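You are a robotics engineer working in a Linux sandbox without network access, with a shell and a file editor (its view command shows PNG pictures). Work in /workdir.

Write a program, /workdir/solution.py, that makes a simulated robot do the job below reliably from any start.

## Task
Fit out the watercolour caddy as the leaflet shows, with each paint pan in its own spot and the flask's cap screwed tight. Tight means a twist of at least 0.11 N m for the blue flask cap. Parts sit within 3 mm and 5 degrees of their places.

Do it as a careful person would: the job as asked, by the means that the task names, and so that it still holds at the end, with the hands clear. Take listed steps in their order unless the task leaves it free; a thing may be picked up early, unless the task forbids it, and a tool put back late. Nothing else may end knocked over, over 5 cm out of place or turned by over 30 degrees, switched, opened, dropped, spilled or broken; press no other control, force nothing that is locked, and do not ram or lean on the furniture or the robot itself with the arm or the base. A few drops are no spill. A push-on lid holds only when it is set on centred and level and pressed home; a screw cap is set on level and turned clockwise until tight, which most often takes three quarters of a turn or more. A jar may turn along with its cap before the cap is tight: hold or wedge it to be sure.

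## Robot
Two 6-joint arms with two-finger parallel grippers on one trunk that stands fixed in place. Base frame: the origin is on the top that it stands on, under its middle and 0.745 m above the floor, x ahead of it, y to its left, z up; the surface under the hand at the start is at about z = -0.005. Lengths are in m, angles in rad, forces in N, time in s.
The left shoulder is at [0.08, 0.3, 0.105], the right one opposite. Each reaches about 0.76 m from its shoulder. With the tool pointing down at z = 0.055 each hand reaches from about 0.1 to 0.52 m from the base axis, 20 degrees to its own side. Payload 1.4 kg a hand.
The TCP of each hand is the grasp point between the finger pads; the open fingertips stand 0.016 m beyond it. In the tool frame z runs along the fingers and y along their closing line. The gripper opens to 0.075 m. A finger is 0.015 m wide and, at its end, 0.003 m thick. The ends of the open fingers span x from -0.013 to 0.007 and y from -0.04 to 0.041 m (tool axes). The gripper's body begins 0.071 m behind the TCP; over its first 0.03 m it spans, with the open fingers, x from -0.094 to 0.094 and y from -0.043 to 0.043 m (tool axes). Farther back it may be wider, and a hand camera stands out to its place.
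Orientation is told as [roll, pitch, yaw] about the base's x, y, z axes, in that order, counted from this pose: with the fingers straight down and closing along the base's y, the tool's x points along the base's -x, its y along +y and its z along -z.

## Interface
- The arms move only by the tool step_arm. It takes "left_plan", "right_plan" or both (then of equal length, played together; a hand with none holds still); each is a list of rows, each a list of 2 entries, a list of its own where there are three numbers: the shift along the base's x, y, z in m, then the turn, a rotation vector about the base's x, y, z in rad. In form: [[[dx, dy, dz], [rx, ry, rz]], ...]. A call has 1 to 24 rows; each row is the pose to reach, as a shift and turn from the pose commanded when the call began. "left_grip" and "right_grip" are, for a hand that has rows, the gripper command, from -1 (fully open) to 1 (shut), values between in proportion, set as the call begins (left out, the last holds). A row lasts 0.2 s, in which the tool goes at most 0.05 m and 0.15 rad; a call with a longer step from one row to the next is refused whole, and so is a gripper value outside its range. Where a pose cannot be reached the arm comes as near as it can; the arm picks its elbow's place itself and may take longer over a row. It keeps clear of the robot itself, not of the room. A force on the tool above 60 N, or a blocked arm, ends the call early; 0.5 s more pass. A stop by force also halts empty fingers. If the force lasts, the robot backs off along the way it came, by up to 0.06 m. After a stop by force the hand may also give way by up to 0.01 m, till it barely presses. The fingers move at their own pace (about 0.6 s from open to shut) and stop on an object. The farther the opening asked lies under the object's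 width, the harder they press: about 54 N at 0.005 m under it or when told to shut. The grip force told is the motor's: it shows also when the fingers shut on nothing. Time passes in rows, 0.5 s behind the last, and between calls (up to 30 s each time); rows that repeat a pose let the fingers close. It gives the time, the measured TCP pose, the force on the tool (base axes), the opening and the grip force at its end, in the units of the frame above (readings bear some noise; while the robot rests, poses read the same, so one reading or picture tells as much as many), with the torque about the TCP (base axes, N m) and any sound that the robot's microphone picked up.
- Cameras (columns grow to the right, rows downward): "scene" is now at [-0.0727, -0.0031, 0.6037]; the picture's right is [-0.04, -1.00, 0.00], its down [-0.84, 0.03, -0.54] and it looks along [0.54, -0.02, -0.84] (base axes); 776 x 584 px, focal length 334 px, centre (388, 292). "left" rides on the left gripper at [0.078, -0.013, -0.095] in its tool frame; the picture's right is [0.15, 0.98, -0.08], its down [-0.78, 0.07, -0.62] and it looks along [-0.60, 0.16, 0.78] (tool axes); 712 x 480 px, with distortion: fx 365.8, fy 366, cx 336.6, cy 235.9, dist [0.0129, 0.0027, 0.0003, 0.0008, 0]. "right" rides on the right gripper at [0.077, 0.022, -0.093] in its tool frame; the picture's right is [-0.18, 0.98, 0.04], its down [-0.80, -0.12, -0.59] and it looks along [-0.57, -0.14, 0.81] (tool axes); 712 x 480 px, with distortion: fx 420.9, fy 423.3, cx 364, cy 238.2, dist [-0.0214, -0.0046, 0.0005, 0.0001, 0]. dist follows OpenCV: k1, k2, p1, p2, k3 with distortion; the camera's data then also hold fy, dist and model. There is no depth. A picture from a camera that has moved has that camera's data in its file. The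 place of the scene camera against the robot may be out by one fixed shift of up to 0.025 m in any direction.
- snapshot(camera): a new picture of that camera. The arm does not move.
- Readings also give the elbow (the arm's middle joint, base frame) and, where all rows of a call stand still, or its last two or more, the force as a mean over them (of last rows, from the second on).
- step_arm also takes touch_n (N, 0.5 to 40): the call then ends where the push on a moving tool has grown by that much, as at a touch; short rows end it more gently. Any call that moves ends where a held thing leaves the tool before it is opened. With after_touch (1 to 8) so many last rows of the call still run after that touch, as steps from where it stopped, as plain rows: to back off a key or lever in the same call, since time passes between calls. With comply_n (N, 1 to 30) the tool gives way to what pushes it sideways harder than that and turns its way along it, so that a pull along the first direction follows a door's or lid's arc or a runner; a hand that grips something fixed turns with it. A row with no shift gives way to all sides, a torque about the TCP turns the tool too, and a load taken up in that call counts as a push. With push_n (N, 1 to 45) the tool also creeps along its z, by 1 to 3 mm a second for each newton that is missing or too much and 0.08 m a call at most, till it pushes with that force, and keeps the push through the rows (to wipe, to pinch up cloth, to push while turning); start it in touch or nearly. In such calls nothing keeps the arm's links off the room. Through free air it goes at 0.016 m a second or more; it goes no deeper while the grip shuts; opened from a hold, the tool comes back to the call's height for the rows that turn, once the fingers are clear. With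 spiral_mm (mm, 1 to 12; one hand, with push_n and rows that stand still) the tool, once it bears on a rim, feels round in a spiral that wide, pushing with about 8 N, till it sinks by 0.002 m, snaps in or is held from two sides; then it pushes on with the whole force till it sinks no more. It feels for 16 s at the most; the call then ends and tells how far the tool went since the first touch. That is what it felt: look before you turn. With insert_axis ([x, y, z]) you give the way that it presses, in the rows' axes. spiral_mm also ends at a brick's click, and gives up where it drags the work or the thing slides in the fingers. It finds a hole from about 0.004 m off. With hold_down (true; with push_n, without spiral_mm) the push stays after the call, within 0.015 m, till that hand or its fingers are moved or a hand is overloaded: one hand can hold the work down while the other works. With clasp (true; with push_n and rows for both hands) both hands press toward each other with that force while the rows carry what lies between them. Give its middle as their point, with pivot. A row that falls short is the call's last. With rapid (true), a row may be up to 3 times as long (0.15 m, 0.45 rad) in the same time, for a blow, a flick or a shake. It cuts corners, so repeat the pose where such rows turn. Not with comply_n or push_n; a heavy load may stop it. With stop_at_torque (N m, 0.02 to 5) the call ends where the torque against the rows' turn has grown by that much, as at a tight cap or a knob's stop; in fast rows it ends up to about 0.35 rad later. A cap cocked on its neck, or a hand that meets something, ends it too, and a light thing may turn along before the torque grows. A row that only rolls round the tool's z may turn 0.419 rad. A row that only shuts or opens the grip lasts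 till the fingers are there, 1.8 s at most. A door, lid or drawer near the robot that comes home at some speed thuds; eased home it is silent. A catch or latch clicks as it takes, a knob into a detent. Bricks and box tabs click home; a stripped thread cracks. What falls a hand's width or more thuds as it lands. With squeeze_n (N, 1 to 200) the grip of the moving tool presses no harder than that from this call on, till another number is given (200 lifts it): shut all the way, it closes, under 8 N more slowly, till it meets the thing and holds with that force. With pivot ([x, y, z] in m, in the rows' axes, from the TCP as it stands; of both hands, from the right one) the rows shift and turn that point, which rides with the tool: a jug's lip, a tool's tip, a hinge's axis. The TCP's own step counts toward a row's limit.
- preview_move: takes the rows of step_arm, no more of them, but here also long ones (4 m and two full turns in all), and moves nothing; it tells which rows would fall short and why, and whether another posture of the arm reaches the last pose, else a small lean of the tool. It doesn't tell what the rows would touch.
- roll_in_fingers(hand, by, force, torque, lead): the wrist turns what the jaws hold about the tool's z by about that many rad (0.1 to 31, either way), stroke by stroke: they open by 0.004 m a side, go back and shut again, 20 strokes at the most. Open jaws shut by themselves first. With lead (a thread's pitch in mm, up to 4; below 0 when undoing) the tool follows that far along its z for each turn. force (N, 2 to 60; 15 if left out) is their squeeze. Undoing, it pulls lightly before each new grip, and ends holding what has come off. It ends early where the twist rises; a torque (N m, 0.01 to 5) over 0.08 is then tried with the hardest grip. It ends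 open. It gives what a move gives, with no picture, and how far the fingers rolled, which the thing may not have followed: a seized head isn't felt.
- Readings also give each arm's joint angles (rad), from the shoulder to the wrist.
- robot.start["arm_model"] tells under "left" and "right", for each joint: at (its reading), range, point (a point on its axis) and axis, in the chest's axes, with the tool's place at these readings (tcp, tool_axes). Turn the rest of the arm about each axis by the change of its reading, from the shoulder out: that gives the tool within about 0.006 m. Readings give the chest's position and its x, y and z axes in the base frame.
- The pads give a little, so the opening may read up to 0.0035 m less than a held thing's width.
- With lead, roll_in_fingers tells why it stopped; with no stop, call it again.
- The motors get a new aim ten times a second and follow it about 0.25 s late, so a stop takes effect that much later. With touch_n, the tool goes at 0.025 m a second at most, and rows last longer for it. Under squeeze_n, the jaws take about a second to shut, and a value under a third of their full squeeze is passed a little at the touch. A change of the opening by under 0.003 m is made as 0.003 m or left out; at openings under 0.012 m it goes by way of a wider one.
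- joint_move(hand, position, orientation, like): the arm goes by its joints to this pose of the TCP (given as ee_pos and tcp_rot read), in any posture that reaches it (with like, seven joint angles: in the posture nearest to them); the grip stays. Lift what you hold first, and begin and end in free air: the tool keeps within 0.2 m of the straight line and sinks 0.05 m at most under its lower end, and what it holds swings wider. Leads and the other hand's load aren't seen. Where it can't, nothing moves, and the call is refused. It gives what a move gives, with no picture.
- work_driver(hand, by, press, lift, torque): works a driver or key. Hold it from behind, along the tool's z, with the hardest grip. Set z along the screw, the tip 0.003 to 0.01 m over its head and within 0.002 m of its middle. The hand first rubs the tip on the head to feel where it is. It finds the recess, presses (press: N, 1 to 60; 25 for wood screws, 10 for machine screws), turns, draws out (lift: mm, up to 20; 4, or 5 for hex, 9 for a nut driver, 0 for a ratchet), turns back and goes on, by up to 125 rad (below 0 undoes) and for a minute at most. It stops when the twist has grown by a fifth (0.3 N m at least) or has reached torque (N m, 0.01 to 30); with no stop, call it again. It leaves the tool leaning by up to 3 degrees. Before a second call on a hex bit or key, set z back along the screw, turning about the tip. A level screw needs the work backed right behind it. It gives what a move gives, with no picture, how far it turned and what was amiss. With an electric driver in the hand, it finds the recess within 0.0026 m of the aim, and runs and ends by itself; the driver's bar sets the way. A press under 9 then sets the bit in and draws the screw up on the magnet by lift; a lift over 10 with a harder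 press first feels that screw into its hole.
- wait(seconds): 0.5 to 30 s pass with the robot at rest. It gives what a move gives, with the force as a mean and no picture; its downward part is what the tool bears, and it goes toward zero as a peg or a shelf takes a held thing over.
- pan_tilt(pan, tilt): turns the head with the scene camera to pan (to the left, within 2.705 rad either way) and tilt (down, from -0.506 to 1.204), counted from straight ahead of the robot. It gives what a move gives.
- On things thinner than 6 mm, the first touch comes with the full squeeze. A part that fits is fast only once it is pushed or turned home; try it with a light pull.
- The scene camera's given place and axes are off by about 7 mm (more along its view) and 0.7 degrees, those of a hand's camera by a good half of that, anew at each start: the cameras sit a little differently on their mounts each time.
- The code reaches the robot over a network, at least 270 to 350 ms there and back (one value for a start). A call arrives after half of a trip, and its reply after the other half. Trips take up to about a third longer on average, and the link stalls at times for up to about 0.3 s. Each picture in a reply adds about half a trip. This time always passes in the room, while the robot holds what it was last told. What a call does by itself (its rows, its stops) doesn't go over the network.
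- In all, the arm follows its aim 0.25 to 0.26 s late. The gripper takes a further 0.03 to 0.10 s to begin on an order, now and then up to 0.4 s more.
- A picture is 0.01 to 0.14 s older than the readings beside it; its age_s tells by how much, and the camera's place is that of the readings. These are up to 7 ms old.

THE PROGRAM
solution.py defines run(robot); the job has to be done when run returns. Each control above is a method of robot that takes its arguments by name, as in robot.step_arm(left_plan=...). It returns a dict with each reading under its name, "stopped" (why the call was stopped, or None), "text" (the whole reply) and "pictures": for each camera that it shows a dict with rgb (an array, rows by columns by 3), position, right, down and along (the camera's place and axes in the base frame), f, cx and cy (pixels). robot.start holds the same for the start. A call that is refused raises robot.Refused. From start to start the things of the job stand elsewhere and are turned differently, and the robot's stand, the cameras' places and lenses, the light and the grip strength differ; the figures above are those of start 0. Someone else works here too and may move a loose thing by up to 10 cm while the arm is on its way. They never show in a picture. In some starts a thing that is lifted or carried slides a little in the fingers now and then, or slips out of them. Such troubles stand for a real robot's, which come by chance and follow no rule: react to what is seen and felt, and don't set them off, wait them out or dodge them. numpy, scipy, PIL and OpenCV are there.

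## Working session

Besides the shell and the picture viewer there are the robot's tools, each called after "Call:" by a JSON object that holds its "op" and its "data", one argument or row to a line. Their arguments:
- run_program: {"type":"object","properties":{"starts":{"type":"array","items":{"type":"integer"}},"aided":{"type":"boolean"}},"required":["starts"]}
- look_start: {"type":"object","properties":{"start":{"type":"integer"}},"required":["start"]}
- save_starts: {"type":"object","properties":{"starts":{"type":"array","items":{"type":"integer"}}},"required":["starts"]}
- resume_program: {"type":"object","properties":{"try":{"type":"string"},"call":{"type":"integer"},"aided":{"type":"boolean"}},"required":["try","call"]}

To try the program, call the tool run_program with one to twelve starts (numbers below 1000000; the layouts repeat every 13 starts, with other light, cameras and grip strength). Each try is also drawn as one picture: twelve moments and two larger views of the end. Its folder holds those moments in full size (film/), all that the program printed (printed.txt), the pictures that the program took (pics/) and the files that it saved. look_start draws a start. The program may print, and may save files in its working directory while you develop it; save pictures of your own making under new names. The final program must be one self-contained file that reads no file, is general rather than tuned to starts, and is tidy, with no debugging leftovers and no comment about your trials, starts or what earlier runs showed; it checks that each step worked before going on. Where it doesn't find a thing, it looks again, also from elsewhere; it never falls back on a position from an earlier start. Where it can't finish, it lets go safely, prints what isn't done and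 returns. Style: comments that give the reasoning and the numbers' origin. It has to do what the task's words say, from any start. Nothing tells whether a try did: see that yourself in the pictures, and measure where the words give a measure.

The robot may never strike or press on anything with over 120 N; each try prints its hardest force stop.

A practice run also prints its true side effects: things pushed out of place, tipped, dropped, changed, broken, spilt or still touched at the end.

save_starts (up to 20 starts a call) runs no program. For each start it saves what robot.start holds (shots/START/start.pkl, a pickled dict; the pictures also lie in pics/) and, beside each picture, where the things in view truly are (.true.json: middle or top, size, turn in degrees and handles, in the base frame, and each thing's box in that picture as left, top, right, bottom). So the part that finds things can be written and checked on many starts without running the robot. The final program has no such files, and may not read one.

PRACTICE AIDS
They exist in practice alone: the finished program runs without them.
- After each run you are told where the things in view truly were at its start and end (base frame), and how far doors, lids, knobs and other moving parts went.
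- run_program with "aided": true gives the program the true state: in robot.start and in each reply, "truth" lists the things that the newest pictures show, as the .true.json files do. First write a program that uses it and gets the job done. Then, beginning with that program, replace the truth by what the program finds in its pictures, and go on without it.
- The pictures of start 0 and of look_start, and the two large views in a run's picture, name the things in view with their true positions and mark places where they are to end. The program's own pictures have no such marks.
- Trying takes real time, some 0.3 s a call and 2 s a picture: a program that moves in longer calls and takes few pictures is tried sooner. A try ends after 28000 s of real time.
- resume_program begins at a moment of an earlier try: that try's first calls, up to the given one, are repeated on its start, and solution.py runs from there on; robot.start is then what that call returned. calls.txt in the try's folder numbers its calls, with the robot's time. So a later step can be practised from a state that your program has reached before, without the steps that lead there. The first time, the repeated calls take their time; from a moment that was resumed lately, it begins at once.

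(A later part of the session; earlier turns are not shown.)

```bash
cd /workdir && cat src/g_find.py; ls runs | tail -15; cat dev/u.py
```

```text
# ---------------------------------------------------------------- finding parts

# How well a calibrated arm knows the pose of a standing part: searched for, or seen before.
STANDING = trust((15, 15, 1), (0.7, 0.7, 20))
KNOWN = trust((4, 4, 2), (0.7, 0.7, 3))
NEARBY = offsets((np.arange(-9, 9.1, 1.5), np.arange(-9, 9.1, 1.5), 0), (0, 0, (-3, -1.5, 0, 1.5, 3)))
# Red, green and blue of each paint as a share of the pan's white shell, seen without glare.
PAINTS = {'yellow': (1.04, 0.95, 0.25), 'orange': (0.97, 0.58, 0.22), 'red': (0.91, 0.3, 0.26),
          'pink': (1.02, 0.69, 0.86), 'purple': (0.56, 0.36, 0.74), 'blue': (0.28, 0.4, 0.84),
          'teal': (0.26, 0.75, 0.76), 'green': (0.4, 0.67, 0.33), 'beige': (0.97, 0.84, 0.59),
          'brown': (0.59, 0.39, 0.31), 'grey': (0.71, 0.72, 0.76), 'black': (0.33, 0.32, 0.32)}
# How a part's top differs from what is round it (the brush's handle from its ferrule), as weights
# on log red, green and blue; and about half of the least difference that was measured.
COLOUR_MARKS = {'rack': ((-1, -1, -1), 0.7), 'cup': ((-1, -1, -1), 0.6), 'cap': ((-1, 0, 1), 0.2),
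                'eraser': ((1, -1, 0), 0.04), 'brush': ((1, -1, 0), 0.15)}
# The leaflet's foot is at least this far beyond the caddy's middle. It leans back by 30 degrees.
LEAFLET = 0.2
GAZE_RADIUS = 0.16


def gaze(camera):
    """The middle of what a hand camera shows of the board. The fingers fill its lower corners."""
    ray = camera[:3, :3] @ (0, -0.3, 1)
    return camera[:3, 3] - ray * camera[2, 3] / ray[2]


def candidates(view, kind, centre, half, count, yaws=None):
    """Rough poses at which a part's outline lies on picture edges, near `centre` and at its height."""
    cell = (2.5 if kind.box.max() > 0.1 else 1.5) * MM
    if yaws is None:
        # Between two yaws the ends move by about two cells.
        yaws = np.arange(0, min(kind.period, np.pi) or 1e-3, 4 * cell / kind.box[:2].max())
    plan = Plan(view, centre, half + kind.box[:2].max() * 0.6, centre[2] + kind.level, cell)
    poses = [upright((x, y, centre[2]), yaw) for score, x, y, yaw in plan.match(kind.outline, yaws, count, 12 * MM, half)
             if score > 0.22]
    if kind.period > np.pi:
        poses = [pose @ upright(Y * shift * MM, yaw) for pose in poses for yaw in (0, np.pi) for shift in range(-12, 13, 6)]
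    return poses


def colour_at(view, points):
    """Median log colour at those of the points that show."""
    pixels = view.project(points)
    pixels = pixels[view.shows(pixels)]
    return np.log(np.median(view.colours(pixels), 0) + 10) if len(pixels) else np.full(3, np.nan)


def colour_fits(view, kind, pose):
    if kind.name not in COLOUR_MARKS:
        return True
    own = kind.sole() * 0.8 + Z * kind.level
    other = ring(NOWHERE, 1, 'foot')[:, :3] * (0.7 * kind.box + 12 * MM)
    if kind.name == 'brush':
        own, other = (grid([0], np.linspace(*span, 9), [6]) * kind.unit for span in ((-33, 20), (-58, -43)))
    weights, least = COLOUR_MARKS[kind.name]
    return (colour_at(view, carry(pose, own)) - colour_at(view, carry(pose, other))) @ weights > least


def paint_costs(colour):
    """How badly each paint explains a colour, given as a share of the shell's: -2 log likelihood.

    Brightness varies by 7 % and each channel by 0.03. Glare adds light of a less certain colour.
    """
    gain, glare = grid(np.linspace(0.75, 1.25, 21), np.linspace(0, 0.9, 19)).T[:, :, None, None]
    paints, spread = np.array(list(PAINTS.values())), 0.03 + 0.1 * glare
    miss = colour - gain * np.sqrt(paints ** 2 + glare ** 2 * (1 - paints ** 2))
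    costs = (((miss / spread) ** 2 + 2 * np.log(spread)).sum(2) + ((gain[..., 0] - 1) / 0.07) ** 2).min(0)
    return (costs - costs.min()).clip(0, 40)  # one odd picture must not outweigh all others


def merit(view, kind, fit):
    """How sure one picture makes it that the part is at the fitted pose, from 0 to 1."""
    return fit.quality * kind.allowance * min(1, 0.3 + fit.seen) * (1 if colour_fits(view, kind, fit.pose) else 0.7)


def same_place(kind, a, b, shift, angle):
    turned = abs(wrapped(yaw_of(a) - yaw_of(b), kind.period)) if kind.period else 0
    return np.linalg.norm(a[:2, 3] - b[:2, 3]) < shift and turned < angle


class Thing:
    """A part, by what is known of it."""

    def __init__(self, kind, pose):
        self.kind, self.pose, self.name, self.seated = kind, pose, kind.name, False
        self.colours, self.doubtful = [], False  # a pan's paint_costs in each view, and whether they belie its name
        self.caught = False  # whether it was left in its seat but did not sink home

    def solids(self):
        return self.kind.solids(self.pose)

    def unseat(self):
        """Note that it is caught half way in and has to be taken up again. A screwed cap must not be pulled."""
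        if self.name != 'cap':
            self.seated, self.caught, self.pose = False, True, nudged(self.pose, Z * self.kind.depth / 2)

    def sample_colour(self, view, fit):
        if self.kind.name == 'pan' and fit.quality > 0.6 and fit.seen > 0.7:
            paint = colour_at(view, carry(fit.pose, self.kind.sole() * 0.65 + Z * self.kind.level))
            shell = view.project(carry(fit.pose, rim(14.7 * Z, (30.9, 19.9), 1.5)[:, :3] * self.kind.unit))
            self.colours.append(paint_costs(np.exp(paint) / (np.percentile(view.colours(shell), 80, axis=0) + 10)))


class Workplace:
    """The map: where the caddy and the parts are."""

    def __init__(self, caddy, size):
        self.caddy = self.board = caddy
        self.unit = size * MM
        self.kinds = {name: Kind(name, self.unit) for name in Kind.TABLE}
        self.things, self.area, self.leaflet = [], None, None
        self.eyes = []  # where the camera has searched from
        self.caddy_lost, self.lost_kind, self.bumps = False, None, []  # bumps: solids that were felt but not seen
        self.failures = []  # the arms and grips with which the present step went wrong

    def seat(self, name):
        return self.caddy @ frame(SEATS[name] * self.unit)

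    def caddy_solids(self):
        return [Solid(self.caddy @ frame(np.r_[centre, 0] * self.unit), np.array(size) * self.unit)
                for centre, size in CADDY_SOLIDS]

    def part_solids(self, *without):
        return [solid for thing in self.things if thing not in without for solid in thing.solids()]

    def solids_near(self, pose, reach, *without):
        return [solid for solid in [self.leaflet] + self.caddy_solids() + self.part_solids(*without)
                if solid.distance(pose[None, :3, 3])[0] < reach]

    def spots(self):
        """Points all over the board beside and behind the caddy."""
        spots = carry(self.board, grid(np.arange(-0.09, 0.18, 0.05), np.arange(-0.8, 0.8, 0.05), [0]))
        return spots[(np.abs(spots[:, 1]) < 0.51) & (self.caddy_solids()[0].distance(spots) > 0.01)]

    def outline_area(self):
        """Note the part of the board that things stand on, and the leaflet behind it on the right."""
        corners = carry(self.caddy, grid((-105, 105), (-140, 140), [0]) * self.unit)
        points = np.vstack([corners] + [carry(thing.pose, thing.kind.sole()) for thing in self.things])
        self.area = cv2.convexHull(points[:, :2].astype(np.float32))
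        foot = max(LEAFLET, carry(inverse(self.board), points)[:, 0].max() + 10 * MM)
        self.leaflet = Solid(self.board @ frame((foot, -0.4, 0), turn(-Y * 60 * DEG)), np.array([0.6, 0.52, 0]))

    def missing(self):
        return [kind for kind in self.kinds.values() if sum(thing.kind is kind for thing in self.things) < kind.count]

    def has_room(self, kind, pose):
        """Whether a part could stand there: on something, beside what is known and in front of the leaflet."""
        core = carry(pose, kind.sole() * 0.8 + Z * 5 * MM)
        room = clearance(core, self.caddy_solids() + self.part_solids())
        return room > -2 * MM and min(room, pose[2, 3]) < 12 * MM and (inverse(self.board) @ pose)[0, 3] < LEAFLET + 0.01

    def guesses(self, view):
        """(merit, kind, pose, height of its support) of whatever looks like one of the missing parts in a view."""
        for kind in self.missing():
            # The brush lies on a rest. A part that got lost may also be beside the board, on the deck or on a rack.
            for level in {6.5 * (kind.name == 'brush'), *(0, -12, DECK, DECK + 10) * (kind is self.lost_kind)}:
                poses = candidates(view, kind, gaze(view.pose) + Z * level * self.unit, GAZE_RADIUS, 20)
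                for pose in [pose for pose in poses if self.has_room(kind, pose)][:{'pan': 9, 'brush': 20}.get(kind.name, 3)]:
                    fit = Fit(view, kind.edges, pose, STANDING + kind.steady)
                    yield merit(view, kind, fit), kind, fit.pose, pose[2, 3]

    def identify(self, views, least):
        """Enter those guesses in the map that take up free room and have that mean merit in three views."""
        guesses, tried = [guess for view in views for guess in self.guesses(view)], []
        for worth, kind, pose, height in sorted(guesses, key=lambda guess: -guess[0]):
            if worth < 0.5 or any(thing.kind is kind and same_place(kind, thing.pose, pose, 5 * MM, 8 * DEG)
                                  for _, thing in tried):
                continue
            thing, sightings = Thing(kind, pose), [(0.4, *pose[:2, 3])] * 2
            for view in views:
                if view.shows(view.project(carry(pose, kind.outline[:, :3]))).mean() > 0.4:
                    fit = Fit(view, kind.edges, pose, KNOWN, reaches=(8, 5, 3, 2))
                    sightings.append((merit(view, kind, fit), *fit.pose[:2, 3]))
                    thing.sample_colour(view, fit)
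            thing.merits = np.sort([each[0] for each in sightings[2:]])[::-1]  #dbg
            best = np.array(sorted(sightings)[-3:])
            thing.pose = upright((*np.median(best[:, 1:], 0), height), yaw_of(pose))
            tried.append((best[:, 0].mean(), thing))
        for worth, thing in sorted(tried, key=lambda entry: -entry[0]):
            free = self.has_room(thing.kind, thing.pose)
            if worth > 0.5 and free: note('guess', thing.name, worth, thing.merits[:6], 'free' * bool(free), 'TAKEN' * bool(free and worth > least and thing.kind in self.missing()), (carry(inverse(self.board), thing.pose[:3, 3]) * 1e3).round(1), round(yaw_of(thing.pose) / DEG))  #dbg
            if free and worth > least and thing.kind in self.missing():
                self.things.append(thing)
        self.name_pans()

    def name_pans(self):
        """Share out the colours that are not yet seated among the loose pans."""
        pans = [thing for thing in self.things if thing.colours and not thing.seated]
        seated = [thing.name for thing in self.things if thing.seated]
        free = [index for index, colour in enumerate(PAINTS) if f'{colour} pan' not in seated]
        costs = np.array([np.mean(pan.colours, 0)[free] for pan in pans]).reshape(len(pans), len(free))
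        for row, column in zip(*linear_sum_assignment(costs)):
            pans[row].name = f'{list(PAINTS)[free[column]]} pan'
            # The right paint's cost stays within 1 of the least; the next paint's is mostly over 10.
            pans[row].doubtful = costs[row, column] - costs[row].min() > 6
            pans[row].cost = costs[row, column], np.sort(np.r_[costs[row], 99])[:2]  #dbg

    def locate(self, view, thing, edges, expected, prior):
        """The best fit of a part near an expected pose, or whole repeats beside it."""
        blockers = self.part_solids(thing)
        fit = search(view, edges, expected, prior, blockers, NEARBY)
        for _ in range(2):
            rivals = [Fit(view, edges, fit.pose @ frame(shift * Y), prior, blockers) for shift in thing.kind.repeats]
            # On a true edge 0.8 of the samples match and on bare board none, so each counts from 0.4.
            fit = max([fit] + rivals, key=lambda each: each.count * (each.quality - 0.4 + 0.03 * (each is fit)))
        return fit

    def track(self, view, thing):
        """Correct a loose part's pose from a close view. Returns whether it was found."""
        # A small part's height comes out 2 mm wrong in a picture, the board's only 1 mm by the arm.
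        fit = self.locate(view, thing, thing.kind.edges, thing.pose, trust((4, 4, 0.6), (0.7, 0.7, 3)) + thing.kind.steady)
        note('track', thing.name, fit.quality, fit.seen, (difference(thing.pose, fit.pose) * 1e3).round(1), 'z %.1f' % (fit.pose[2, 3] * 1e3))  #dbg
        found = fit.quality * thing.kind.allowance > 0.5 and fit.seen > 0.3
        if found:
            thing.pose = upright(fit.pose[:3, 3], yaw_of(fit.pose))
            thing.sample_colour(view, fit)
        return found

    def track_caddy(self, view, doubted=None):
        """The caddy's pose as this view shows it, by its own edges and those of the parts surely in it."""
        seated = [thing for thing in self.things if thing.seated]
        empty = [edges for name, edges in POCKET_EDGES.items() if all(thing.name != name for thing in seated)]
        models = [(None, scaled(np.vstack([DECK_EDGES] + empty), self.unit))]
        models += [(thing, moved(thing.kind.seated_edges, inverse(self.caddy) @ thing.pose))
                   for thing in seated if thing is not doubted]
        edges = np.vstack([model[Trace(view, model, self.caddy, self.part_solids(owner)).index] for owner, model in models])
        fit = search(view, edges, self.caddy, trust((5, 5, 2.5), (0.8, 0.8, 3)), (), NEARBY)
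        note('caddy', fit.quality, fit.count, (difference(self.caddy, fit.pose) * 1e3).round(1))  #dbg
        if fit.quality < 0.45 or fit.count < 30:
            self.caddy_lost = True
            raise Trouble('the caddy is not where it was')
        self.move_caddy(upright(fit.pose[:3, 3] * (1, 1, 0), yaw_of(fit.pose)))
        return fit.pose

    def sits(self, view, caddy, thing):
        """1 if a view with the caddy at that pose shows the part in its seat, -1 if not, 0 if it cannot tell.

        A part that is caught on its pocket's rim shows at least 2.8 mm off.
        """
        seat = caddy @ frame(SEATS[thing.name] * self.unit)
        fit = self.locate(view, thing, thing.kind.seated_edges, seat, trust((4, 4, 1), (1, 1, 3)))
        if fit.seen < 0.3:
            return 0
        points = fit.trace.points
        off = np.percentile(np.linalg.norm(carry(fit.pose, points) - carry(seat, points), axis=1), 80)
        note('SEATED', thing.name, fit.quality, fit.seen, 'off', off * 1e3, (untwist(inverse(seat) @ fit.pose) * 1e3).round(1), true_offset(JOB[0], thing.name))  #dbg
        return 1 if fit.quality > 0.4 and off < (2.5 + thing.kind.wander) * MM else -1

    def judge(self, view, things):
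        """A view's vote on each of these seated parts. It has none if it shows too little of the caddy."""
        try:
            caddy = self.track_caddy(view, things[0])
        except Trouble:
            return np.zeros(len(things))
        return np.array([self.sits(view, caddy, thing) for thing in things])

    def move_caddy(self, pose):
        for thing in self.things:
            if thing.seated:
                thing.pose = pose @ inverse(self.caddy) @ thing.pose
        self.caddy, self.caddy_lost = pose, False
032_start110
033_start85
034_start86
034_start87
034_start88
034_start89
034_start90
034_start91
035_start89
036_start88
037_start89
038_start89
039_start89
040_start89
041_start88
# offline helpers: loads src + dbg into this namespace
import sys,glob,pickle,os
sys.path.insert(0,'/workdir/dev')
for f in sorted(glob.glob('/workdir/src/*.py'))+['/workdir/dev/dbg.py']: exec(compile(open(f).read(),f,'exec'))
from st import items
def store(*a): pass
def unpack(p): return dict(p,rgb=cv2.imdecode(p['rgb'],1))
def views(d):
    out=[]
    for it in items(d):
        if it[1]=='calib': cal=it[2:]
        if it[1]=='view':
            v=View(unpack(it[8])); v.pose=it[4]; hide_hand(v,it[5],it[6]); v.tag=it[3]; v.truth=it[7]; v.call=it[0]; v.tool=it[5]; v.side=it[2]; v.opening=it[6]; out.append(v)
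    return cal,out
def crop(v,c,r,things=(),size=300):
    px=v.project(np.array(c)); k=size/(2*r*v.focal[0]/np.linalg.norm(v.pose[:3,3]-c))
    A=np.array([[k,0,size/2-k*px[0]],[0,k,size/2-k*px[1]]]); im=cv2.warpAffine(v.image[:,:,::-1].astype(np.uint8),A,(size,size),flags=cv2.INTER_CUBIC)
    for E,T,*col in things:
      for p in Trace(v,E,T).pixels: cv2.circle(im,tuple(((A@np.r_[p,1])*16).astype(int)),16,col[0] if col else (0,255,0),-1,cv2.LINE_AA,4)
    return np.ascontiguousarray(im[::-1,::-1])
def label(im,t): cv2.putText(im,t,(3,14),0,.45,(0,0,0),3); cv2.putText(im,t,(3,14),0,.45,(0,255,255),1); return im
def sheet(ims,cols=6,out='/workdir/v/a.jpg'):
    ims=list(ims)
    while len(ims)%cols: ims.append(ims[0]*0)
    cv2.imwrite(out,np.vstack([np.hstack(ims[i:i+cols]) for i in range(0,len(ims),cols)]),[1,88])

def load(d,check,tag=None):
    its=items(d); st=[it for it in its if it[1]=='check' and it[2]==check][0]
    job=revive(st[3],None); out=[]
    for it in its:
        if it[1]=='view' and (tag is None or (tag(it) if callable(tag) else it[3]==tag)): out.append(mkview(it))
    return job,out
def mkview(it):
    v=View(unpack(it[8])); v.pose=it[4]; hide_hand(v,it[5],it[6]); v.tag=it[3]; v.truth=it[7]; v.call=it[0]; v.tool=it[5]; v.side=it[2]; v.opening=it[6]; return v
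```

```bash
cd /workdir && cat src/e_arm.py src/f_calib.py; cat dev/dbg.py | head -120
```

```text
# ---------------------------------------------------------------- one arm
# The world frame is nearly the base frame, but with z = 0 on the board and tied to the caddy as
# first seen. Each arm learns its own errors against that frame. Paths are lists of joint angles.

JOINTS = [0, 1, 3, 4, 5, 6]  # the third of the seven readings is a dummy
# A joint rests this far behind its command, the shoulder the more the farther it reaches (per m),
# and the link this much farther behind the motor. All were measured in small moves to and fro.
FRICTION = np.array([6.3, 2.0, 9.0, 10.0, 10.5, 7.5]) / 1000
FRICTION_BY_REACH = np.array([0, 33, 0, 0, 0, 0]) / 1000
BACKLASH = np.array([2.3, 0.6, 0.0, 1.4, 1.8, 1.0]) / 1000
# An arm's errors, typical value and spread: shift of the base (3), offsets of the joints (6),
# their sag per metre of the hand's lever (6), and shift of the TCP on the hand (3).
TYPICAL_ERRORS = np.r_[np.zeros(9), 0, 0.015, 0.04, 0.1, 0.02, 0, np.zeros(3)]
ERROR_SPREAD = np.r_[[0.02] * 3, 0.03, 0.02, 0.025, [0.045] * 3, 1e-4, 0.015, 0.03, 0.03, 0.03, 1e-4, [0.0015] * 3]
HAND_CENTRE = np.array([-35, 0, -85]) * MM
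HAND_CORNERS = np.vstack([grid([115], (-25, 0, 25), [-95]), grid((22, -17, -55, -94), (-65, 0, 65), [-55])]) * MM
FULL_OPENING = 75 * MM
TIP = 16 * MM  # from the TCP to the fingertips
DOWN = np.diag([-1.0, 1.0, -1.0])


def pointing(position, yaw, lean=0.0, side=0.0):
    """Tool pose with the fingers down, the camera facing along `yaw`, leant ahead and sideways."""
    return frame(position, turn(Z * yaw) @ turn(-Y * lean) @ turn(X * side) @ DOWN)


class Arm:
    def __init__(self, robot, side):
        self.robot, self.side = robot, side
        model, chest = robot.start['arm_model'][side], np.array(robot.start['chest position'])
        self.rest = np.array(model['at'])[JOINTS]
        # The margin to the joints' ends leaves room for the friction's lead.
        self.low, self.high = (np.array(model['range'])[JOINTS] + (0.03, -0.03)).T
        self.points, axes = np.array(model['point'])[JOINTS] + chest, np.array(model['axis'])[JOINTS]
        self.axes = axes / np.linalg.norm(axes, axis=1, keepdims=True)
        self.rest_tool = from_axes(chest + model['tcp'], model['tool_axes'])
        self.screws = np.zeros((6, 4, 4))
        self.screws[:, :3, :3] = np.cross(np.eye(3), self.axes[:, None])
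        self.screws[:, :3, 3] = np.cross(self.points, self.axes)
        self.errors = TYPICAL_ERRORS
        self.sample_view = View(robot.start['pictures'][side])
        self.mount = inverse(self.rest_tool) @ self.sample_view.pose
        hide_hand(self.sample_view, self.rest_tool, FULL_OPENING)
        self.sense = np.zeros(6)  # the way each joint last moved, from -1 to 1
        self.aim, self.aim_known = self.rest_tool, False  # the command that rows are counted from
        self.read(robot.start)

    def read(self, reply):
        self.motors = np.array(reply[self.side + '_joint angles'])[JOINTS]
        self.q = self.motors - BACKLASH * self.sense
        self.opening = reply[self.side + '_opening']
        self.force, self.moment = np.array(reply[self.side + '_wrist_force']), np.array(reply[self.side + '_moment'])

    def chain(self, q):
        """Tool pose and Jacobian as the robot itself reckons them."""
        angles = (q - self.rest)[:, None, None]
        links = np.eye(4) + np.sin(angles) * self.screws + (1 - np.cos(angles)) * (self.screws @ self.screws)
        for i in range(1, 6):
            links[i] = links[i - 1] @ links[i]
        tool = links[5] @ self.rest_tool
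        axes = np.einsum('ijk,ik->ij', links[:, :3, :3], self.axes)
        points = np.einsum('ijk,ik->ij', links[:, :3, :3], self.points) + links[:, :3, 3]
        return tool, np.vstack([np.cross(axes, tool[:3, 3] - points).T, axes.T])

    def true_chain(self, q):
        """Tool pose and Jacobian in the world, with the arm's errors taken into account."""
        shift, offsets, sags, tcp = np.split(self.errors, [3, 9, 15])
        tool, jacobian = self.chain(q + offsets)
        centre = tool[:3, :3] @ HAND_CENTRE
        sag = jacobian @ (-sags * (jacobian[2] + jacobian[3] * centre[1] - jacobian[4] * centre[0]))
        return nudged(tool, shift + sag[:3] + tool[:3, :3] @ tcp, sag[3:]), jacobian

    def tool(self, q=None):
        return self.true_chain(self.q if q is None else q)[0]

    def base(self):
        return (self.points[0] + self.errors[:3]) * (1, 1, 0)

    def bearing(self, position):
        offset = position - self.base()
        return np.arctan2(offset[1], offset[0])

    def leeway(self, q):
        """How far a posture is from the joints' ends, or, at 0.1 m to the radian, from the arm's own foot.

        By preview_move, the robot keeps the hand 0.06 m from the foot's axis, and 0.08 m on its left.
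        """
        corners = (carry(self.chain(q)[0], HAND_CORNERS) - self.points[0]).T
        room = np.hypot(corners[0], corners[1] - corners[1].clip(0, 0.02)).min() - 0.06
        return min((q - self.low).min(), (self.high - q).min(), room / 0.1)

    def solve(self, pose, near=None):
        """Joint angles for a tool pose, or None."""
        if near is None:
            bearing = self.bearing(carry(pose, HAND_CENTRE))
            roll, mirror = wrapped(yaw_of(pose @ frame(rotation=DOWN)) - bearing), self.axes[0, 2]
            near = (mirror * bearing, 0.4, 1.6, 1.1, np.pi / 2, -mirror * roll)
        q = np.array(near, float)
        for _ in range(15):
            tool, jacobian = self.true_chain(q)
            miss = difference(tool, pose)
            if np.abs(miss).max() < 3e-5:
                return q if self.leeway(q) > 0 else None
            step = np.linalg.solve(jacobian.T @ jacobian + 1e-6 * np.eye(6), jacobian.T @ miss)
            q += step * min(1, 0.5 / np.abs(step).max())
        return None

    def raised(self, q, rise):
        """Joint angles with the TCP that much higher, the tool leaning as little as the reach needs."""
        pose = nudged(self.tool(q), Z * max(rise, 0))
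        return least_squares(lambda angles: difference(self.tool(angles), pose) * (50, 50, 50, 1, 1, 1),
                             np.clip(q, self.low, self.high), bounds=(self.low, self.high), max_nfev=12).x

    def tucked(self, swing, height):
        """Joint angles swung inward by `swing`, with the fingers down, about 0.22 m out and at that height."""
        q = np.array([swing, 0.0, 2.0, 1.14, np.pi / 2, 0.0])
        return self.raised(q, height - self.tool(q)[2, 3])

    def through(self, poses):
        """Joint angles for a row of poses that begins near the present one."""
        path = [self.q]
        for pose in poses:
            path.append(self.solve(pose, path[-1]))
            if path[-1] is None:
                raise Trouble(f'the {self.side} arm cannot reach there')
        return path[1:]

    def rows(self, corners, stride):
        """Rows from the present angles through the corners, ending gently so that no joint overshoots."""
        corners = np.array([self.q] + list(corners))
        lengths = [0.0]
        for a, b in zip(corners, corners[1:]):
            motion = self.chain((a + b) / 2)[1] @ (b - a)
            # A row may hold 0.05 m or 0.15 rad, hence the third.
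            lengths.append(max(np.linalg.norm(motion[:3]), np.linalg.norm(motion[3:]) / 3, 1e-6))
        along = np.cumsum(lengths)
        marks = [0.0]
        while marks[-1] < along[-1]:
            left = along[-1] - marks[-1]
            step = min(stride, 0.012 + marks[-1], 0.002 + 0.6 * left)
            marks.append(min(marks[-1] + step, along[along > marks[-1]][0]))
        return np.array([np.interp(marks[1:], along, joint) for joint in corners.T]).T

    def lose_aim(self):
        self.aim, self.aim_known = self.chain(self.motors)[0], False

    def send(self, poses, opening=None, **options):
        if opening is not None:
            options[self.side + '_grip'] = float(np.clip(1 - 2 * opening / FULL_OPENING, -1, 1))
        plan = [difference(self.aim, pose).reshape(2, 3).tolist() for pose in poses]
        try:
            reply = self.robot.step_arm(**{self.side + '_plan': plan}, **options)
        except self.robot.Refused as reason:
            raise Trouble(f'a move of the {self.side} arm was refused: {reason}')
        self.read(reply)
        self.aim = poses[-1]
        if reply['stopped'] or 'out of reach' in reply['text']:
            note('STOP', self.side, reply['stopped'])  #dbg
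            self.lose_aim()
        if reply['stopped'] or np.linalg.norm((self.chain(self.motors)[0] - poses[-1])[:3, 3]) > 30 * MM:
            raise Trouble(f"the {self.side} arm was stopped: {reply['stopped'] or 'it fell short'}")

    def relax(self, opening, **options):
        """Stop pushing on anything, and set the fingers."""
        self.send([self.chain(self.motors)[0]])
        self.send([self.aim], opening, **options)  # only a row that stands still waits for the fingers
        note('grip', self.side, 'w %.1f' % (self.opening * 1e3), self.force, self.moment)  #dbg

    def play(self, rows, free=True, **options):
        """Play rows of joint angles, leading each joint by its friction while it moves.

        After a move through free air, what is left of the error corrects the command.
        """
        start, goal, lead, commands = self.q, rows[-1], np.zeros(6), []
        for before, q in zip([start, *rows], [*rows, goal]):
            self.sense, lead = np.clip((self.sense, lead) + (q - before) / 0.002, -1, 1)
            reach = np.linalg.norm((self.chain(q)[0][:3, 3] - self.points[0])[:2])
            commands.append(q + BACKLASH * self.sense + lead * (FRICTION + FRICTION_BY_REACH * reach))
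        poses = [self.aim]
        for command in commands + [goal + BACKLASH * self.sense]:
            last, pose = poses[-1], self.chain(command)[0]
            step = difference(last, pose)
            parts = int(max(np.linalg.norm(step[:3]) / 0.048, np.linalg.norm(step[3:]) / 0.145)) + 1
            poses += [blend(last, pose, (part + 1) / parts) for part in range(parts)]
        for chunk in np.array_split(poses[1:], (len(poses) + 22) // 24):
            self.send(chunk, **options)
        miss = self.q - goal
        note('play', self.side, len(poses), free, (miss * 1e3).round(1), (difference(self.tool(goal), self.tool()) * 1e3).round(1), self.force, 'w %.1f' % (self.opening * 1e3))  #dbg
        if free:
            # A joint that was hardly driven may rest anywhere within its friction, which tells nothing.
            driven = (np.abs(lead) == 1) & (np.abs(goal - start) > 0.03)
            within = np.clip(miss, -0.02, 0.02)
            shift = self.chain(self.q)[1] @ (miss - within + driven * within * (0.25 if self.aim_known else 1.0))
            self.aim, self.aim_known = nudged(self.aim, shift[:3], shift[3:]), self.aim_known or driven.sum() > 3

    def move(self, corners, stride=0.04, **options):
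        self.play(self.rows(corners, stride), **options)

    def settle(self, pose, **options):
        """Go to a nearby pose, and again if the joints' friction leaves more than their usual 1 mm."""
        for _ in range(3):
            self.move(self.through([pose]), 0.02, **options)
            miss = difference(pose, self.tool())
            if np.linalg.norm(miss[:3] * (1, 1, 0.6)) < 1.2 * MM and np.linalg.norm(miss[3:]) < 0.8 * DEG:
                break

    def would_see(self, q, points):
        """Which of the points the camera would show past the open fingers."""
        in_camera = carry(inverse(self.tool(q) @ self.mount), points)
        return self.sample_view.shows(self.sample_view.pixels(in_camera)) & (in_camera[:, 2] > 0)

    def snapshot(self):
        view = View(self.robot.snapshot(camera=self.side)['pictures'][self.side])
        view.pose = self.tool() @ self.mount
        return view

    def look(self):
        view = self.snapshot()
        hide_hand(view, self.tool(), self.opening)
        store('view', self.side, TAG[0], view.pose, self.tool(), self.opening, self.robot.truth, packed())  #dbg
        return view
# ---------------------------------------------------------------- calibration

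def spot_caddy(view, sizes):
    """The caddy's pose in a picture of the scene camera and which of the sizes it has, or None."""
    plan = Plan(view, (0.33, 0.0), np.array([0.33, 0.6]), DECK * MM, 3 * MM)
    places = [plan.match(scaled(CADDY_EDGES, size * MM), np.arange(-42, 43, 3) * DEG, 1, 0)[0] + (size,)
              for size in sizes]
    _, x, y, yaw, size = max(places)
    fit = Fit(view, scaled(CADDY_EDGES, size * MM), upright((x, y, 0), yaw), trust((10, 10, 5), (0.7, 0.7, 3)),
              reaches=(3, 2, 2))
    note('caddy in scene', np.round(max(places), 3), fit.quality, fit.seen)  #dbg
    return (upright(fit.pose[:3, 3] * (1, 1, 0), yaw_of(fit.pose)), size) if fit.quality > 0.3 else None


# Roll, lean, sideways lean, height and greatest reach of the calibration views. They differ enough
# for each joint's error to show by itself; the fingers stay above the tallest part.
STANCES = [(0.2, 0.5, 0.0, 0.15, 0.27), (0.7, 0.1, 0.2, 0.11, 0.42), (1.6, -0.2, 0.0, 0.12, 0.45),
           (1.5, 0.25, -0.25, 0.11, 0.32), (0.4, 0.3, -0.2, 0.11, 0.45), (0.0, 0.1, 0.2, 0.13, 0.36),
           (-0.5, 0.3, 0.2, 0.11, 0.27), (-0.9, 0.0, -0.2, 0.11, 0.42), (-1.6, -0.2, 0.0, 0.12, 0.45),
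           (-1.5, 0.25, 0.25, 0.13, 0.34)]


def calibration_postures(arm, caddy):
    """For each stance, the joint angles from which most of the caddy shows."""
    marks = carry(caddy, CADDY_EDGES[::5, :3] * MM)
    postures = []
    for roll, lean, side, height, reach in STANCES:
        choices = []
        for radius, bearing in grid(np.arange(reach, 0.17, -0.03), arm.bearing(caddy[:3, 3]) + np.arange(-0.6, 0.61, 0.1)):
            position = arm.base() + turn(Z * bearing) @ (radius, 0, height)
            q = arm.solve(pointing(position, bearing + roll, lean, side))
            if q is not None and -0.16 < carry(inverse(caddy), position)[0] < 0.09:
                choices.append((arm.would_see(q, marks).mean() + radius, q))
        if choices:
            postures.append(max(choices, key=lambda choice: choice[0])[1])
    return postures


def find_mount(arm, views):
    """Where the camera sits on the hand. In the mean of the views only the fingers stay sharp."""
    mean = copy(views[0])
    mean.image, mean.pose = sum(view.image for view in views) / len(views), arm.mount
    edges = finger_edges(arm.opening)
    # The mount is told to about 4 mm and 0.3 degrees.
    shifts = grid(np.arange(-12, 12.1), np.arange(-12, 12.1), np.arange(-12, 12.1, 3)) @ arm.mount[:3, :3].T
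    start = likeliest(mean, edges, np.array([frame(shift * MM) for shift in shifts]), 2.0)[0]
    fit = Fit(mean, edges, np.eye(4), trust(5, 0.25), start=start, reaches=(6, 5, 4, 3, 2, 2))
    note('mount', arm.side, (untwist(fit.pose) * 1e3).round(1), fit.quality)  #dbg
    if fit.quality < 0.6:
        raise Trouble(f'the {arm.side} camera does not show the fingers')
    return inverse(fit.pose) @ arm.mount


def find_caddy(view, edges, expected, blockers=()):
    """Fit the caddy in a hand's view that may be aimed wrongly by up to 10 degrees."""
    swings = grid(np.arange(-10, 10.1, 0.8), np.arange(-10, 10.1, 0.8), np.arange(-6, 6.1, 2)) * DEG
    in_camera = inverse(view.pose) @ expected
    poses = np.array([view.pose @ frame(rotation=turn(swing)) @ in_camera for swing in swings])
    fits = [Fit(view, edges, expected, trust(30, 6), blockers, start, (10, 8, 5, 3, 2, 2))
            for start in likeliest(view, edges, poses, 3.0, 4)]
    return max(fits, key=lambda fit: fit.quality * fit.count)


def fit_errors(sightings, caddy):
    """Set the arms' errors from sightings (arm, angles, fit, camera pose) of the caddy.

    Returns by what factor the caddy is larger than fitted (and so was farther away), and how many
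    standard deviations each sighting is off.
    """
    arms = list(dict.fromkeys(sighting[0] for sighting in sightings))
    rows = []
    for arm, q, fit, camera in sightings:
        seen = inverse(camera) @ fit.pose
        # Beside the fit's own error, the arm's model leaves 0.6 mm and 0.2 degrees at the tool.
        in_tool = arm.mount @ seen
        spread = np.array([untwist(inverse(in_tool) @ twist(step) @ in_tool)
                           for step in np.diag([0.6 * MM] * 3 + [0.2 * DEG] * 3)])
        covariance = spread.T @ spread + 2 * np.linalg.inv(fit.information + trust(30, 6))
        rows.append((arm, q, seen, np.linalg.inv(np.linalg.cholesky(covariance))))

    def misses(unknowns):
        for arm, own in zip(arms, unknowns[1:].reshape(len(arms), -1)):
            arm.errors = TYPICAL_ERRORS + own * ERROR_SPREAD
        growth = 1 + 0.05 * unknowns[0]
        return np.array([weight @ untwist(inverse(frame(seen[:3, 3] * growth, seen[:3, :3]))
                                          @ inverse(arm.tool(q) @ arm.mount) @ caddy)
                         for arm, q, seen, weight in rows])

    unknowns, trusted = np.zeros(1 + len(arms) * len(ERROR_SPREAD)), np.ones((len(rows), 1))
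    for _ in range(3):
        unknowns = least_squares(lambda u: np.r_[(misses(u) * trusted).ravel(), u], unknowns, max_nfev=3).x
        wrong = np.sqrt((misses(unknowns) ** 2).mean(1, keepdims=True))
        trusted = 1 / (1 + (wrong / 3) ** 2)
    note('calib', wrong.ravel().round(1), [(arm.errors * 1e3).round(0) for arm in arms])  #dbg
    return 1 + 0.05 * unknowns[0], wrong.ravel()


def sight_caddy(arm, caddy, size):
    """Look at the caddy from all stances and return the good sightings.

    A first round finds it by a wide search wherever that is unmistakable; with the errors that
    follow from those, the second round knows where to expect it in every picture.
    """
    arm.errors, views = TYPICAL_ERRORS, []
    for q in calibration_postures(arm, caddy):
        with suppress(Trouble):  # a picture from where the arm got to serves as well
            arm.move([q])
        views.append((arm.q, arm.snapshot()))
    arm.mount = find_mount(arm, [view for _, view in views])
    edges, growth = scaled(CADDY_EDGES, size * MM), 1.0
    for first_round in (True, False):
        sightings = []
        for q, view in views:
            view.pose = arm.tool(q) @ arm.mount
            hide_hand(view, arm.tool(q), arm.opening)
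            expected = frame(view.pose[:3, 3] + (caddy[:3, 3] - view.pose[:3, 3]) / growth, caddy[:3, :3])
            fit = (find_caddy(view, edges, expected) if first_round
                   else Fit(view, edges, expected, trust(30, 6), reaches=(10, 8, 5, 3, 2, 2)))
            note('sight', arm.side, fit.quality, fit.seen, (difference(expected, fit.pose) * 1e3).round(0))  #dbg
            if fit.quality > 0.65 and fit.seen > 0.15:
                sightings.append((arm, q, fit, view.pose))
        if len(sightings) < (1 if first_round else 5):
            raise Trouble(f'the {arm.side} camera did not see the caddy well enough')
        growth = fit_errors(sightings, caddy)[0]
    return sightings
import pickle, time as _time, sys as _sys
np.set_printoptions(precision=3, suppress=True, linewidth=220)
_LOG = None; _CALLS = [0]; _STORE = []
def note(*a):
    global _LOG
    if _LOG is None: _LOG = open('notes.txt', 'w') if 'runs' in __import__('os').getcwd() else _sys.stdout
    print(f'[{_CALLS[0]}]', *[round(x, 3) if isinstance(x, float) else x for x in a], file=_LOG, flush=True)
def store(*a):
    with open('store.pkl', 'ab') as f: pickle.dump((_CALLS[0],) + a, f)
class Counted:
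    def __init__(s, r): s.r = r; s.start = r.start; s.Refused = r.Refused; s.last = r.start; s.truth = r.start.get('truth')
    def __getattr__(s, n):
        def f(**kw):
            r = getattr(s.r, n)(**kw); _CALLS[0] += 1; s.last = r if n != 'snapshot' else s.last
            if n == 'snapshot': _PIC[0] = r['pictures'][kw['camera']]
            if n == 'snapshot' and r.get('truth'): s.truth = r['truth']
            for l in r['text'].split('\n'):
                if n != 'snapshot' and not l.startswith(('left_', 'right_', 'time_s', 'chest', 'head pan', 'left joints allow', 'right joints allow')) and l.strip(): note('TEXT', l)
            return r
        return f
_PIC = [None]
def packed():
    return {k: (cv2.imencode('.jpg', np.asarray(v), [1, 96, cv2.IMWRITE_JPEG_SAMPLING_FACTOR, cv2.IMWRITE_JPEG_SAMPLING_FACTOR_444])[1] if k == 'rgb' else v) for k, v in _PIC[0].items()}
TAG = ['']; JOB = [None]
def checkpoint(job, name):
    keep = job.robot; job.robot = None
    for a in job.arms: a.robot = None; a.sample_view.image = None
    def plain(o):
        if isinstance(o, (Job, Arm, Workplace, Thing, View, Solid)): return {'__c': type(o).__name__, **{k: plain(v) for k, v in o.__dict__.items()}}
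        if isinstance(o, Kind): return {'__k': o.name}
        if isinstance(o, Stance): return None
        if isinstance(o, Grip): return {"__g": tuple(o)}
        if isinstance(o, list): return [plain(v) for v in o]
        if isinstance(o, dict): return {k: plain(v) for k, v in o.items()}
        return o
    store('check', name, plain(job)); note('CHECKPOINT', name, 'cpu %.0f' % _time.process_time(), 't %.0f' % keep.last['time_s'])
    job.robot = keep
    for a in job.arms: a.robot = keep
def revive(state, robot):
    kinds = {n: Kind(n, state['map']['unit']) for n in Kind.TABLE}
    def back(o):
        if isinstance(o, dict) and '__k' in o: return kinds[o['__k']]
        if isinstance(o, dict) and '__c' in o:
            r = object.__new__(globals()[o['__c']]); r.__dict__.update({k: back(v) for k, v in o.items() if k != '__c'}); return r
        if isinstance(o, dict) and "__g" in o: return Grip(*(o["__g"] + (0,))[:4])
        if isinstance(o, list): return [back(v) for v in o]
        if isinstance(o, dict): return {k: back(v) for k, v in o.items()}
        return o
    job = back(state); job.robot = robot; JOB[0] = job
    for a in job.arms: a.robot = robot
    if job.busy: job.busy = [a for a in job.arms if a.side == job.busy.side][0]
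    for t in job.map.things: t.colours = [paint_costs(np.exp(c[1] - c[2])) if isinstance(c, tuple) else c for c in t.colours]
    for t in job.map.things: t.__dict__.setdefault('caught', False)
    for k, v in dict(caddy_lost=False, lost_kind=None, bumps=[], failures=[]).items(): job.map.__dict__.setdefault(k, v)
    job.__dict__.setdefault('undone', [n for n in STEPS if not any(t.seated and t.name == n for t in job.map.things)]); job.__dict__.setdefault('origin', None)
    for k in ("load", "target"):
        if getattr(job, k, None) and job.map.things: setattr(job, k, min(job.map.things, key=lambda t: np.abs(t.pose - getattr(job, k).pose).sum()))
    return job
def true_offset(job, name):
    T = (job.robot and job.robot.truth) or (); c = [t for t in T if 'caddy' in t['name']]
    key = {'far': 'rack', 'near': 'rack', 'flask': 'water flask'}.get(name.split()[0], name.replace(' pan', ' paint pan'))
    if not c: return None
    c = c[0]; C = upright((*c['centre'][:2], c['foot_top_z'][0]), np.radians(c['yaw'] + 90))
    o = [(((carry(inverse(C), (*t['centre'][:2], t['foot_top_z'][0] if name != 'brush' else t['centre'][2] - 6 * job.map.unit)) - SEATS[name] * job.map.unit) * 1e3).round(1), t['tilt']) for t in T if key in t['name']]
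    return ('TRUE', *min(o, key=lambda e: np.linalg.norm(e[0]))) if o else None
def resume(robot, run, name, nth=0):
    its = []
    with open(f'/workdir/runs/{run}/store.pkl', 'rb') as f:
        while True:
            try: it = pickle.load(f)
            except EOFError: break
            if it[1] == 'check' and it[2] == name: its.append(it)
    _CALLS[0] = its[nth][0]; cv2.setNumThreads(1)
    return revive(its[nth][3], Counted(robot))
def truths(job, *keys):
    return [(t['name'], t['centre'], t.get('yaw'), t.get('tilt'), t.get('foot_top_z'), t.get('size')) for t in job.robot.truth or () if any(k in t['name'] for k in keys)]
STAGES = [False]
def stage(job, seat, corner, tag, snap=True):
    arm = job.busy; name = TAG[0].split(' ', 1)[1]
    P = arm.tool() @ job.held; R = job.map.caddy[:3, :3]
    est = (carry(P, Z * job.load.kind.box[2] / 2) - seat[:3, 3]) @ R; est[2] = (carry(inverse(seat) @ P, job.load.kind.sole())[:, 2]).min()
    if snap and STAGES[0]: arm.snapshot()
    note('STAGE', name, arm.side, job.grip.label, corner, tag, (est * 1e3).round(1), true_offset(job, name) if STAGES[0] or not snap else '', arm.force)
```

```bash
cd /workdir && grep -n "ROUTE cap" runs/041_start88/notes.txt | head; awk -F'[][]' '$2>=610 && $2<=660' runs/041_start88/notes.txt | cut -c1-260 | head -70
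```

```text
780:[610] ROUTE cap right False 0.346 0.565 (0, 0, 0)
796:[628] ROUTE cap left True 0.433 1.012 (0, 0, 0)
1057:[1069] ROUTE cap left True 0.785 1.015 (0, 0, 0)
1184:[1295] ROUTE cap left True 1.359 1.465 (0, -0.25, 0)
1312:[1533] ROUTE cap left True 1.794 2.015 (0, 0, 0)
[610] caddy 0.787 457 [ 1.  -0.1  1.4 -7.9  2.  -1.4]
[610] SEATED flask 0.719 1.0 off 3.427 [  2.1  -0.6  -2.2 -17.2   0.4 -13.4] ('TRUE', array([ 0.7,  0.8, -0.6]), 0)
[610] CHECKPOINT flask cpu 79 t 1248
[610] ROUTE cap right False 0.346 0.565 (0, 0, 0)
[611] play left 22 True [-1.5 -4.6  3.3  0.6 -5.  -2. ] [-0.2 -1.1  0.3 -1.7 -4.7 -0.6] [ 0.  -1.1  0.3] w 74.9
[613] play right 34 True [-0.6  0.2 -2.2  6.1 -9.3  4.1] [-1.5  0.8  0.1  6.5  7.7 -4.7] [-0.8  0.2 -0.7] w 74.9
[614] track cap 0.822 1.0 [ 0.6  2.4  0.2 -0.9  2.1 -6.3] z 0.1
[614] COLOUR cap None
[615] play right 5 True [-4.9  0.9  2.6  2.5 -5.9 -0.4] [-1.3 -1.1 -1.   2.6  7.9 -4.4] [-1.6 -0.6 -0.3] w 51.2
[616] play right 4 True [-4.9  1.2 -1.4 -1.5 -3.9 -0.4] [ 0.8 -0.4 -0.2  4.3  0.3 -4.4] [-0.2 -0.6 -0.4] w 40.3
[617] play right 6 False [-3.9 -0.5 -4.5  6.8 -1.9 -0.4] [ 0.2 -0.8  1.1  0.9  2.5 -3.4] [-0.2  0.3  1.2] w 40.3
[619] grip right w 26.9 [ 0.1  0.  -0.4] [-0.04 -0.02 -0.01]
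[619] stray cap [-0.5 -0.   0.9  0.   5.5 -0. ] gap 0.006 cost 0.347 dw -1.2
[621] play right 31 True [ 5.1 -0.7 -3.9  9.6  5.5  7.3] [-1.  -0.3  1.  -7.2 -1.  -2.2] [0.3 0.5 0.1] w 26.9
[622] held cap 0.969 0.574 [-1.1 -0.2  0.3  0.7  0.5  0. ]
[623] play right 9 False [ 0.4 -6.8 -9.8 18.1 -2.3  5.7] [-0.5  0.2  4.2  0.4  2.7 -5.3] [0.9 0.7 3.4] w 26.9
[625] grip right w 35.8 [0.3 0.6 0.3] [0.01 0.   0.02]
[626] play right 8 True [ 0.   5.7 -0.6 -1.4  0.  -2. ] [ 0.1  0.1 -1.4 -2.8  2.4  2. ] [0.9 0.4 0.5] w 35.8
[628] grip right w 0.0 [1.  0.6 0.1] [-0.02  0.02  0.05]
[628] ROUTE cap left True 0.433 1.012 (0, 0, 0)
[629] play right 22 True [ 0.5 -0.6  7.4 -5.6 10.4  1. ] [-1.6 -0.4 -1.6 -4.3  9.5 -0.8] [-0.7  0.3 -0.3] w 0.0
[631] play left 42 True [  2.6   6.9 -10.1   8.8   1.1   1.7] [-0.6 -0.7 -0.   5.7  0.6 -0.9] [ 0.1 -1.6 -0.5] w 74.9
[632] track cap 0.542 1.0 [-4.  -4.6  0.3  1.6 -2.  -4.6] z 0.3
[632] COLOUR cap None
[633] play left 5 True [-0.8  4.9 -0.9  1.7  0.1  2.9] [ 0.2  0.7 -1.6  5.4  1.4  3.7] [-0.4 -0.4 -0.3] w 50.9
[634] play left 6 False [-1.8 -0.9 -7.1 11.6 -0.7 -0.6] [0.4 0.6 2.  3.1 1.7 1.2] [-0.4  2.8  2.8] w 40.0
[635] play left 4 False [ -1.8  -2.3 -10.   14.9  -1.4  -1. ] [0.4 0.4 3.2 2.  2.1 0.9] [-1.6 -0.2  2.5] w 40.0
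[636] play left 4 False [ -0.8  -3.8 -12.8  19.1  -0.9  -0.5] [0.1 0.3 4.4 2.2 1.6 0.4] [-2.4  0.9  3.3] w 40.0
[637] play left 5 False [ -1.8  -5.2 -15.6  23.3  -0.9  -0.7] [0.5 0.4 5.6 2.2 1.6 1.2] [-0.7  1.1  4.2] w 40.0
[639] grip left w 26.9 [ 0.4 -0.2 -0.4] [0.01 0.   0.04]
[639] stray cap [-0.2 -0.   2.5 -0.   0.9  0. ] gap 0.006 cost 0.437 dw -1.2
[640] play left 15 True [2.4 0.1 0.9 3.8 1.1 4.6] [-1.3  0.3 -0.2  4.   2.7  2.2] [-0.1  1.4 -1. ] w 26.9
[641] held cap 0.564 0.611 [ 0.   0.8 -0.2 -1.9 14.1 -0. ]
[641] caddy 0.632 278 [ 0.1 -0.2  1.2 -4.2 -2.7  4.5]
[642] play left 5 True [ 2.1  3.  -3.7  2.9  1.2  3.4] [-0.2 -0.5 -0.1  2.4  0.8  1.3] [-1.1  0.3  0.5] w 26.9
[643] held cap 0.568 0.611 [ 0.1  0.1 -0.1 -0.1 -0.5 -0. ]
[643] caddy 0.632 272 [ 2.4  0.4  2.3 -1.4 -5.9  3.2]
[643] STAGE cap left (0, 0, 0) (0, 0) look [-2.8 -0.7 18.5] ('TRUE', array([ 1.8,  2.7, 24.9]), 1) [-1.1  0.3  0.5]
[644] play left 4 True [-2.1 -2.6 -0.6 -2.8 -1.8 -5.9] [ 1.  -0.3  1.1 -5.4 -3.3 -3.7] [ 0.1  0.5 -1.4] w 26.9
[645] play left 4 True [-1.5 -1.2  1.4 -0.5 -0.2  1.1] [ 0.1  0.6  0.1 -0.4 -0.1  2.7] [ 0.2 -0.1 -0.9] w 26.9
[646] play left 10 False [-3.1  1.3 -8.2  5.3 -0.2 -0.1] [ 1.3  0.4  1.6 -1.2 -1.   3. ] [ 2.1 -1.8  0. ] w 26.9
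[646] STAGE cap left (0, 0, 0) (0, 0) drag [1.2 0.3 8.4]  [ 2.1 -1.8  0. ]
[647] play left 16 False [ -0.3 -12.3 -27.2  21.9   2.    6.3] [  1.6  -0.8  11.3 -10.  -14.1   6.7] [ 0.9 -1.1  3.8] w 26.9
[647] STAGE cap left (0, 0, 0) (0, 0) press [ 1.7 -1.1  5.7]  [ 0.9 -1.1  3.8]
[647] PRESSED cap (0, 0) [-1.1  2.   6.  16.2  6.   6.7] [ 0.9 -1.1  3.8]
[649] grip left w 26.9 [-0.4  0.6  0.5] [ 0.02 -0.01 -0.02]
[650] held cap 0.614 0.611 [ 0.2 -0.  -0.3  0.   0.8  0. ]
[650] caddy 0.621 272 [-1.4 -0.2  0.9 -9.4 -5.4 -2.8]
[650] SUNK cap [-2.8  3.   7.5  9.6 12.8  6.6] ('TRUE', array([ 5.8,  2.4, 12.9]), 2)
[652] grip left w 35.8 [-1.   0.1 -0.8] [-0.04  0.04 -0.01]
[653] play left 8 True [-0.   0.3 -5.9  0.8 -0.   0. ] [ 0.8 -0.7  1.4 -3.1 -3.5  0. ] [ 0.4 -0.4  0. ] w 35.8
[653] STROKE left (0, 0.25, 0) 30
[655] play left 38 True [ -1.7   9.7 -13.2   9.2   3.4   0. ] [ 1.5  0.4 -0.1  6.1  2.5  1.6] [ 0.2 -0.1 -0.1] w 74.9
[656] caddy 0.612 843 [ -0.8  -0.9   0.6 -10.9  -1.6  -7.7]
[657] play left 6 True [-1.6  2.6 -3.3  9.4  1.8  2.6] [-0.5  1.5 -0.   6.2  5.2  4. ] [ 0.1  1.2 -0.8] w 46.7
[658] play left 4 True [-0.6  2.6 -1.3  4.3  2.2 -1.2] [-0.3  1.  -0.6  5.2  3.4 -0.6] [-0.4  0.5  0. ] w 43.8
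[660] grip left w 11.5 [0.2 0.  0.8] [-0.01  0.    0.  ]
[660] TROUBLE the fingers did not close on the cap
[660] CHECKPOINT trouble cpu 82 t 1360
```

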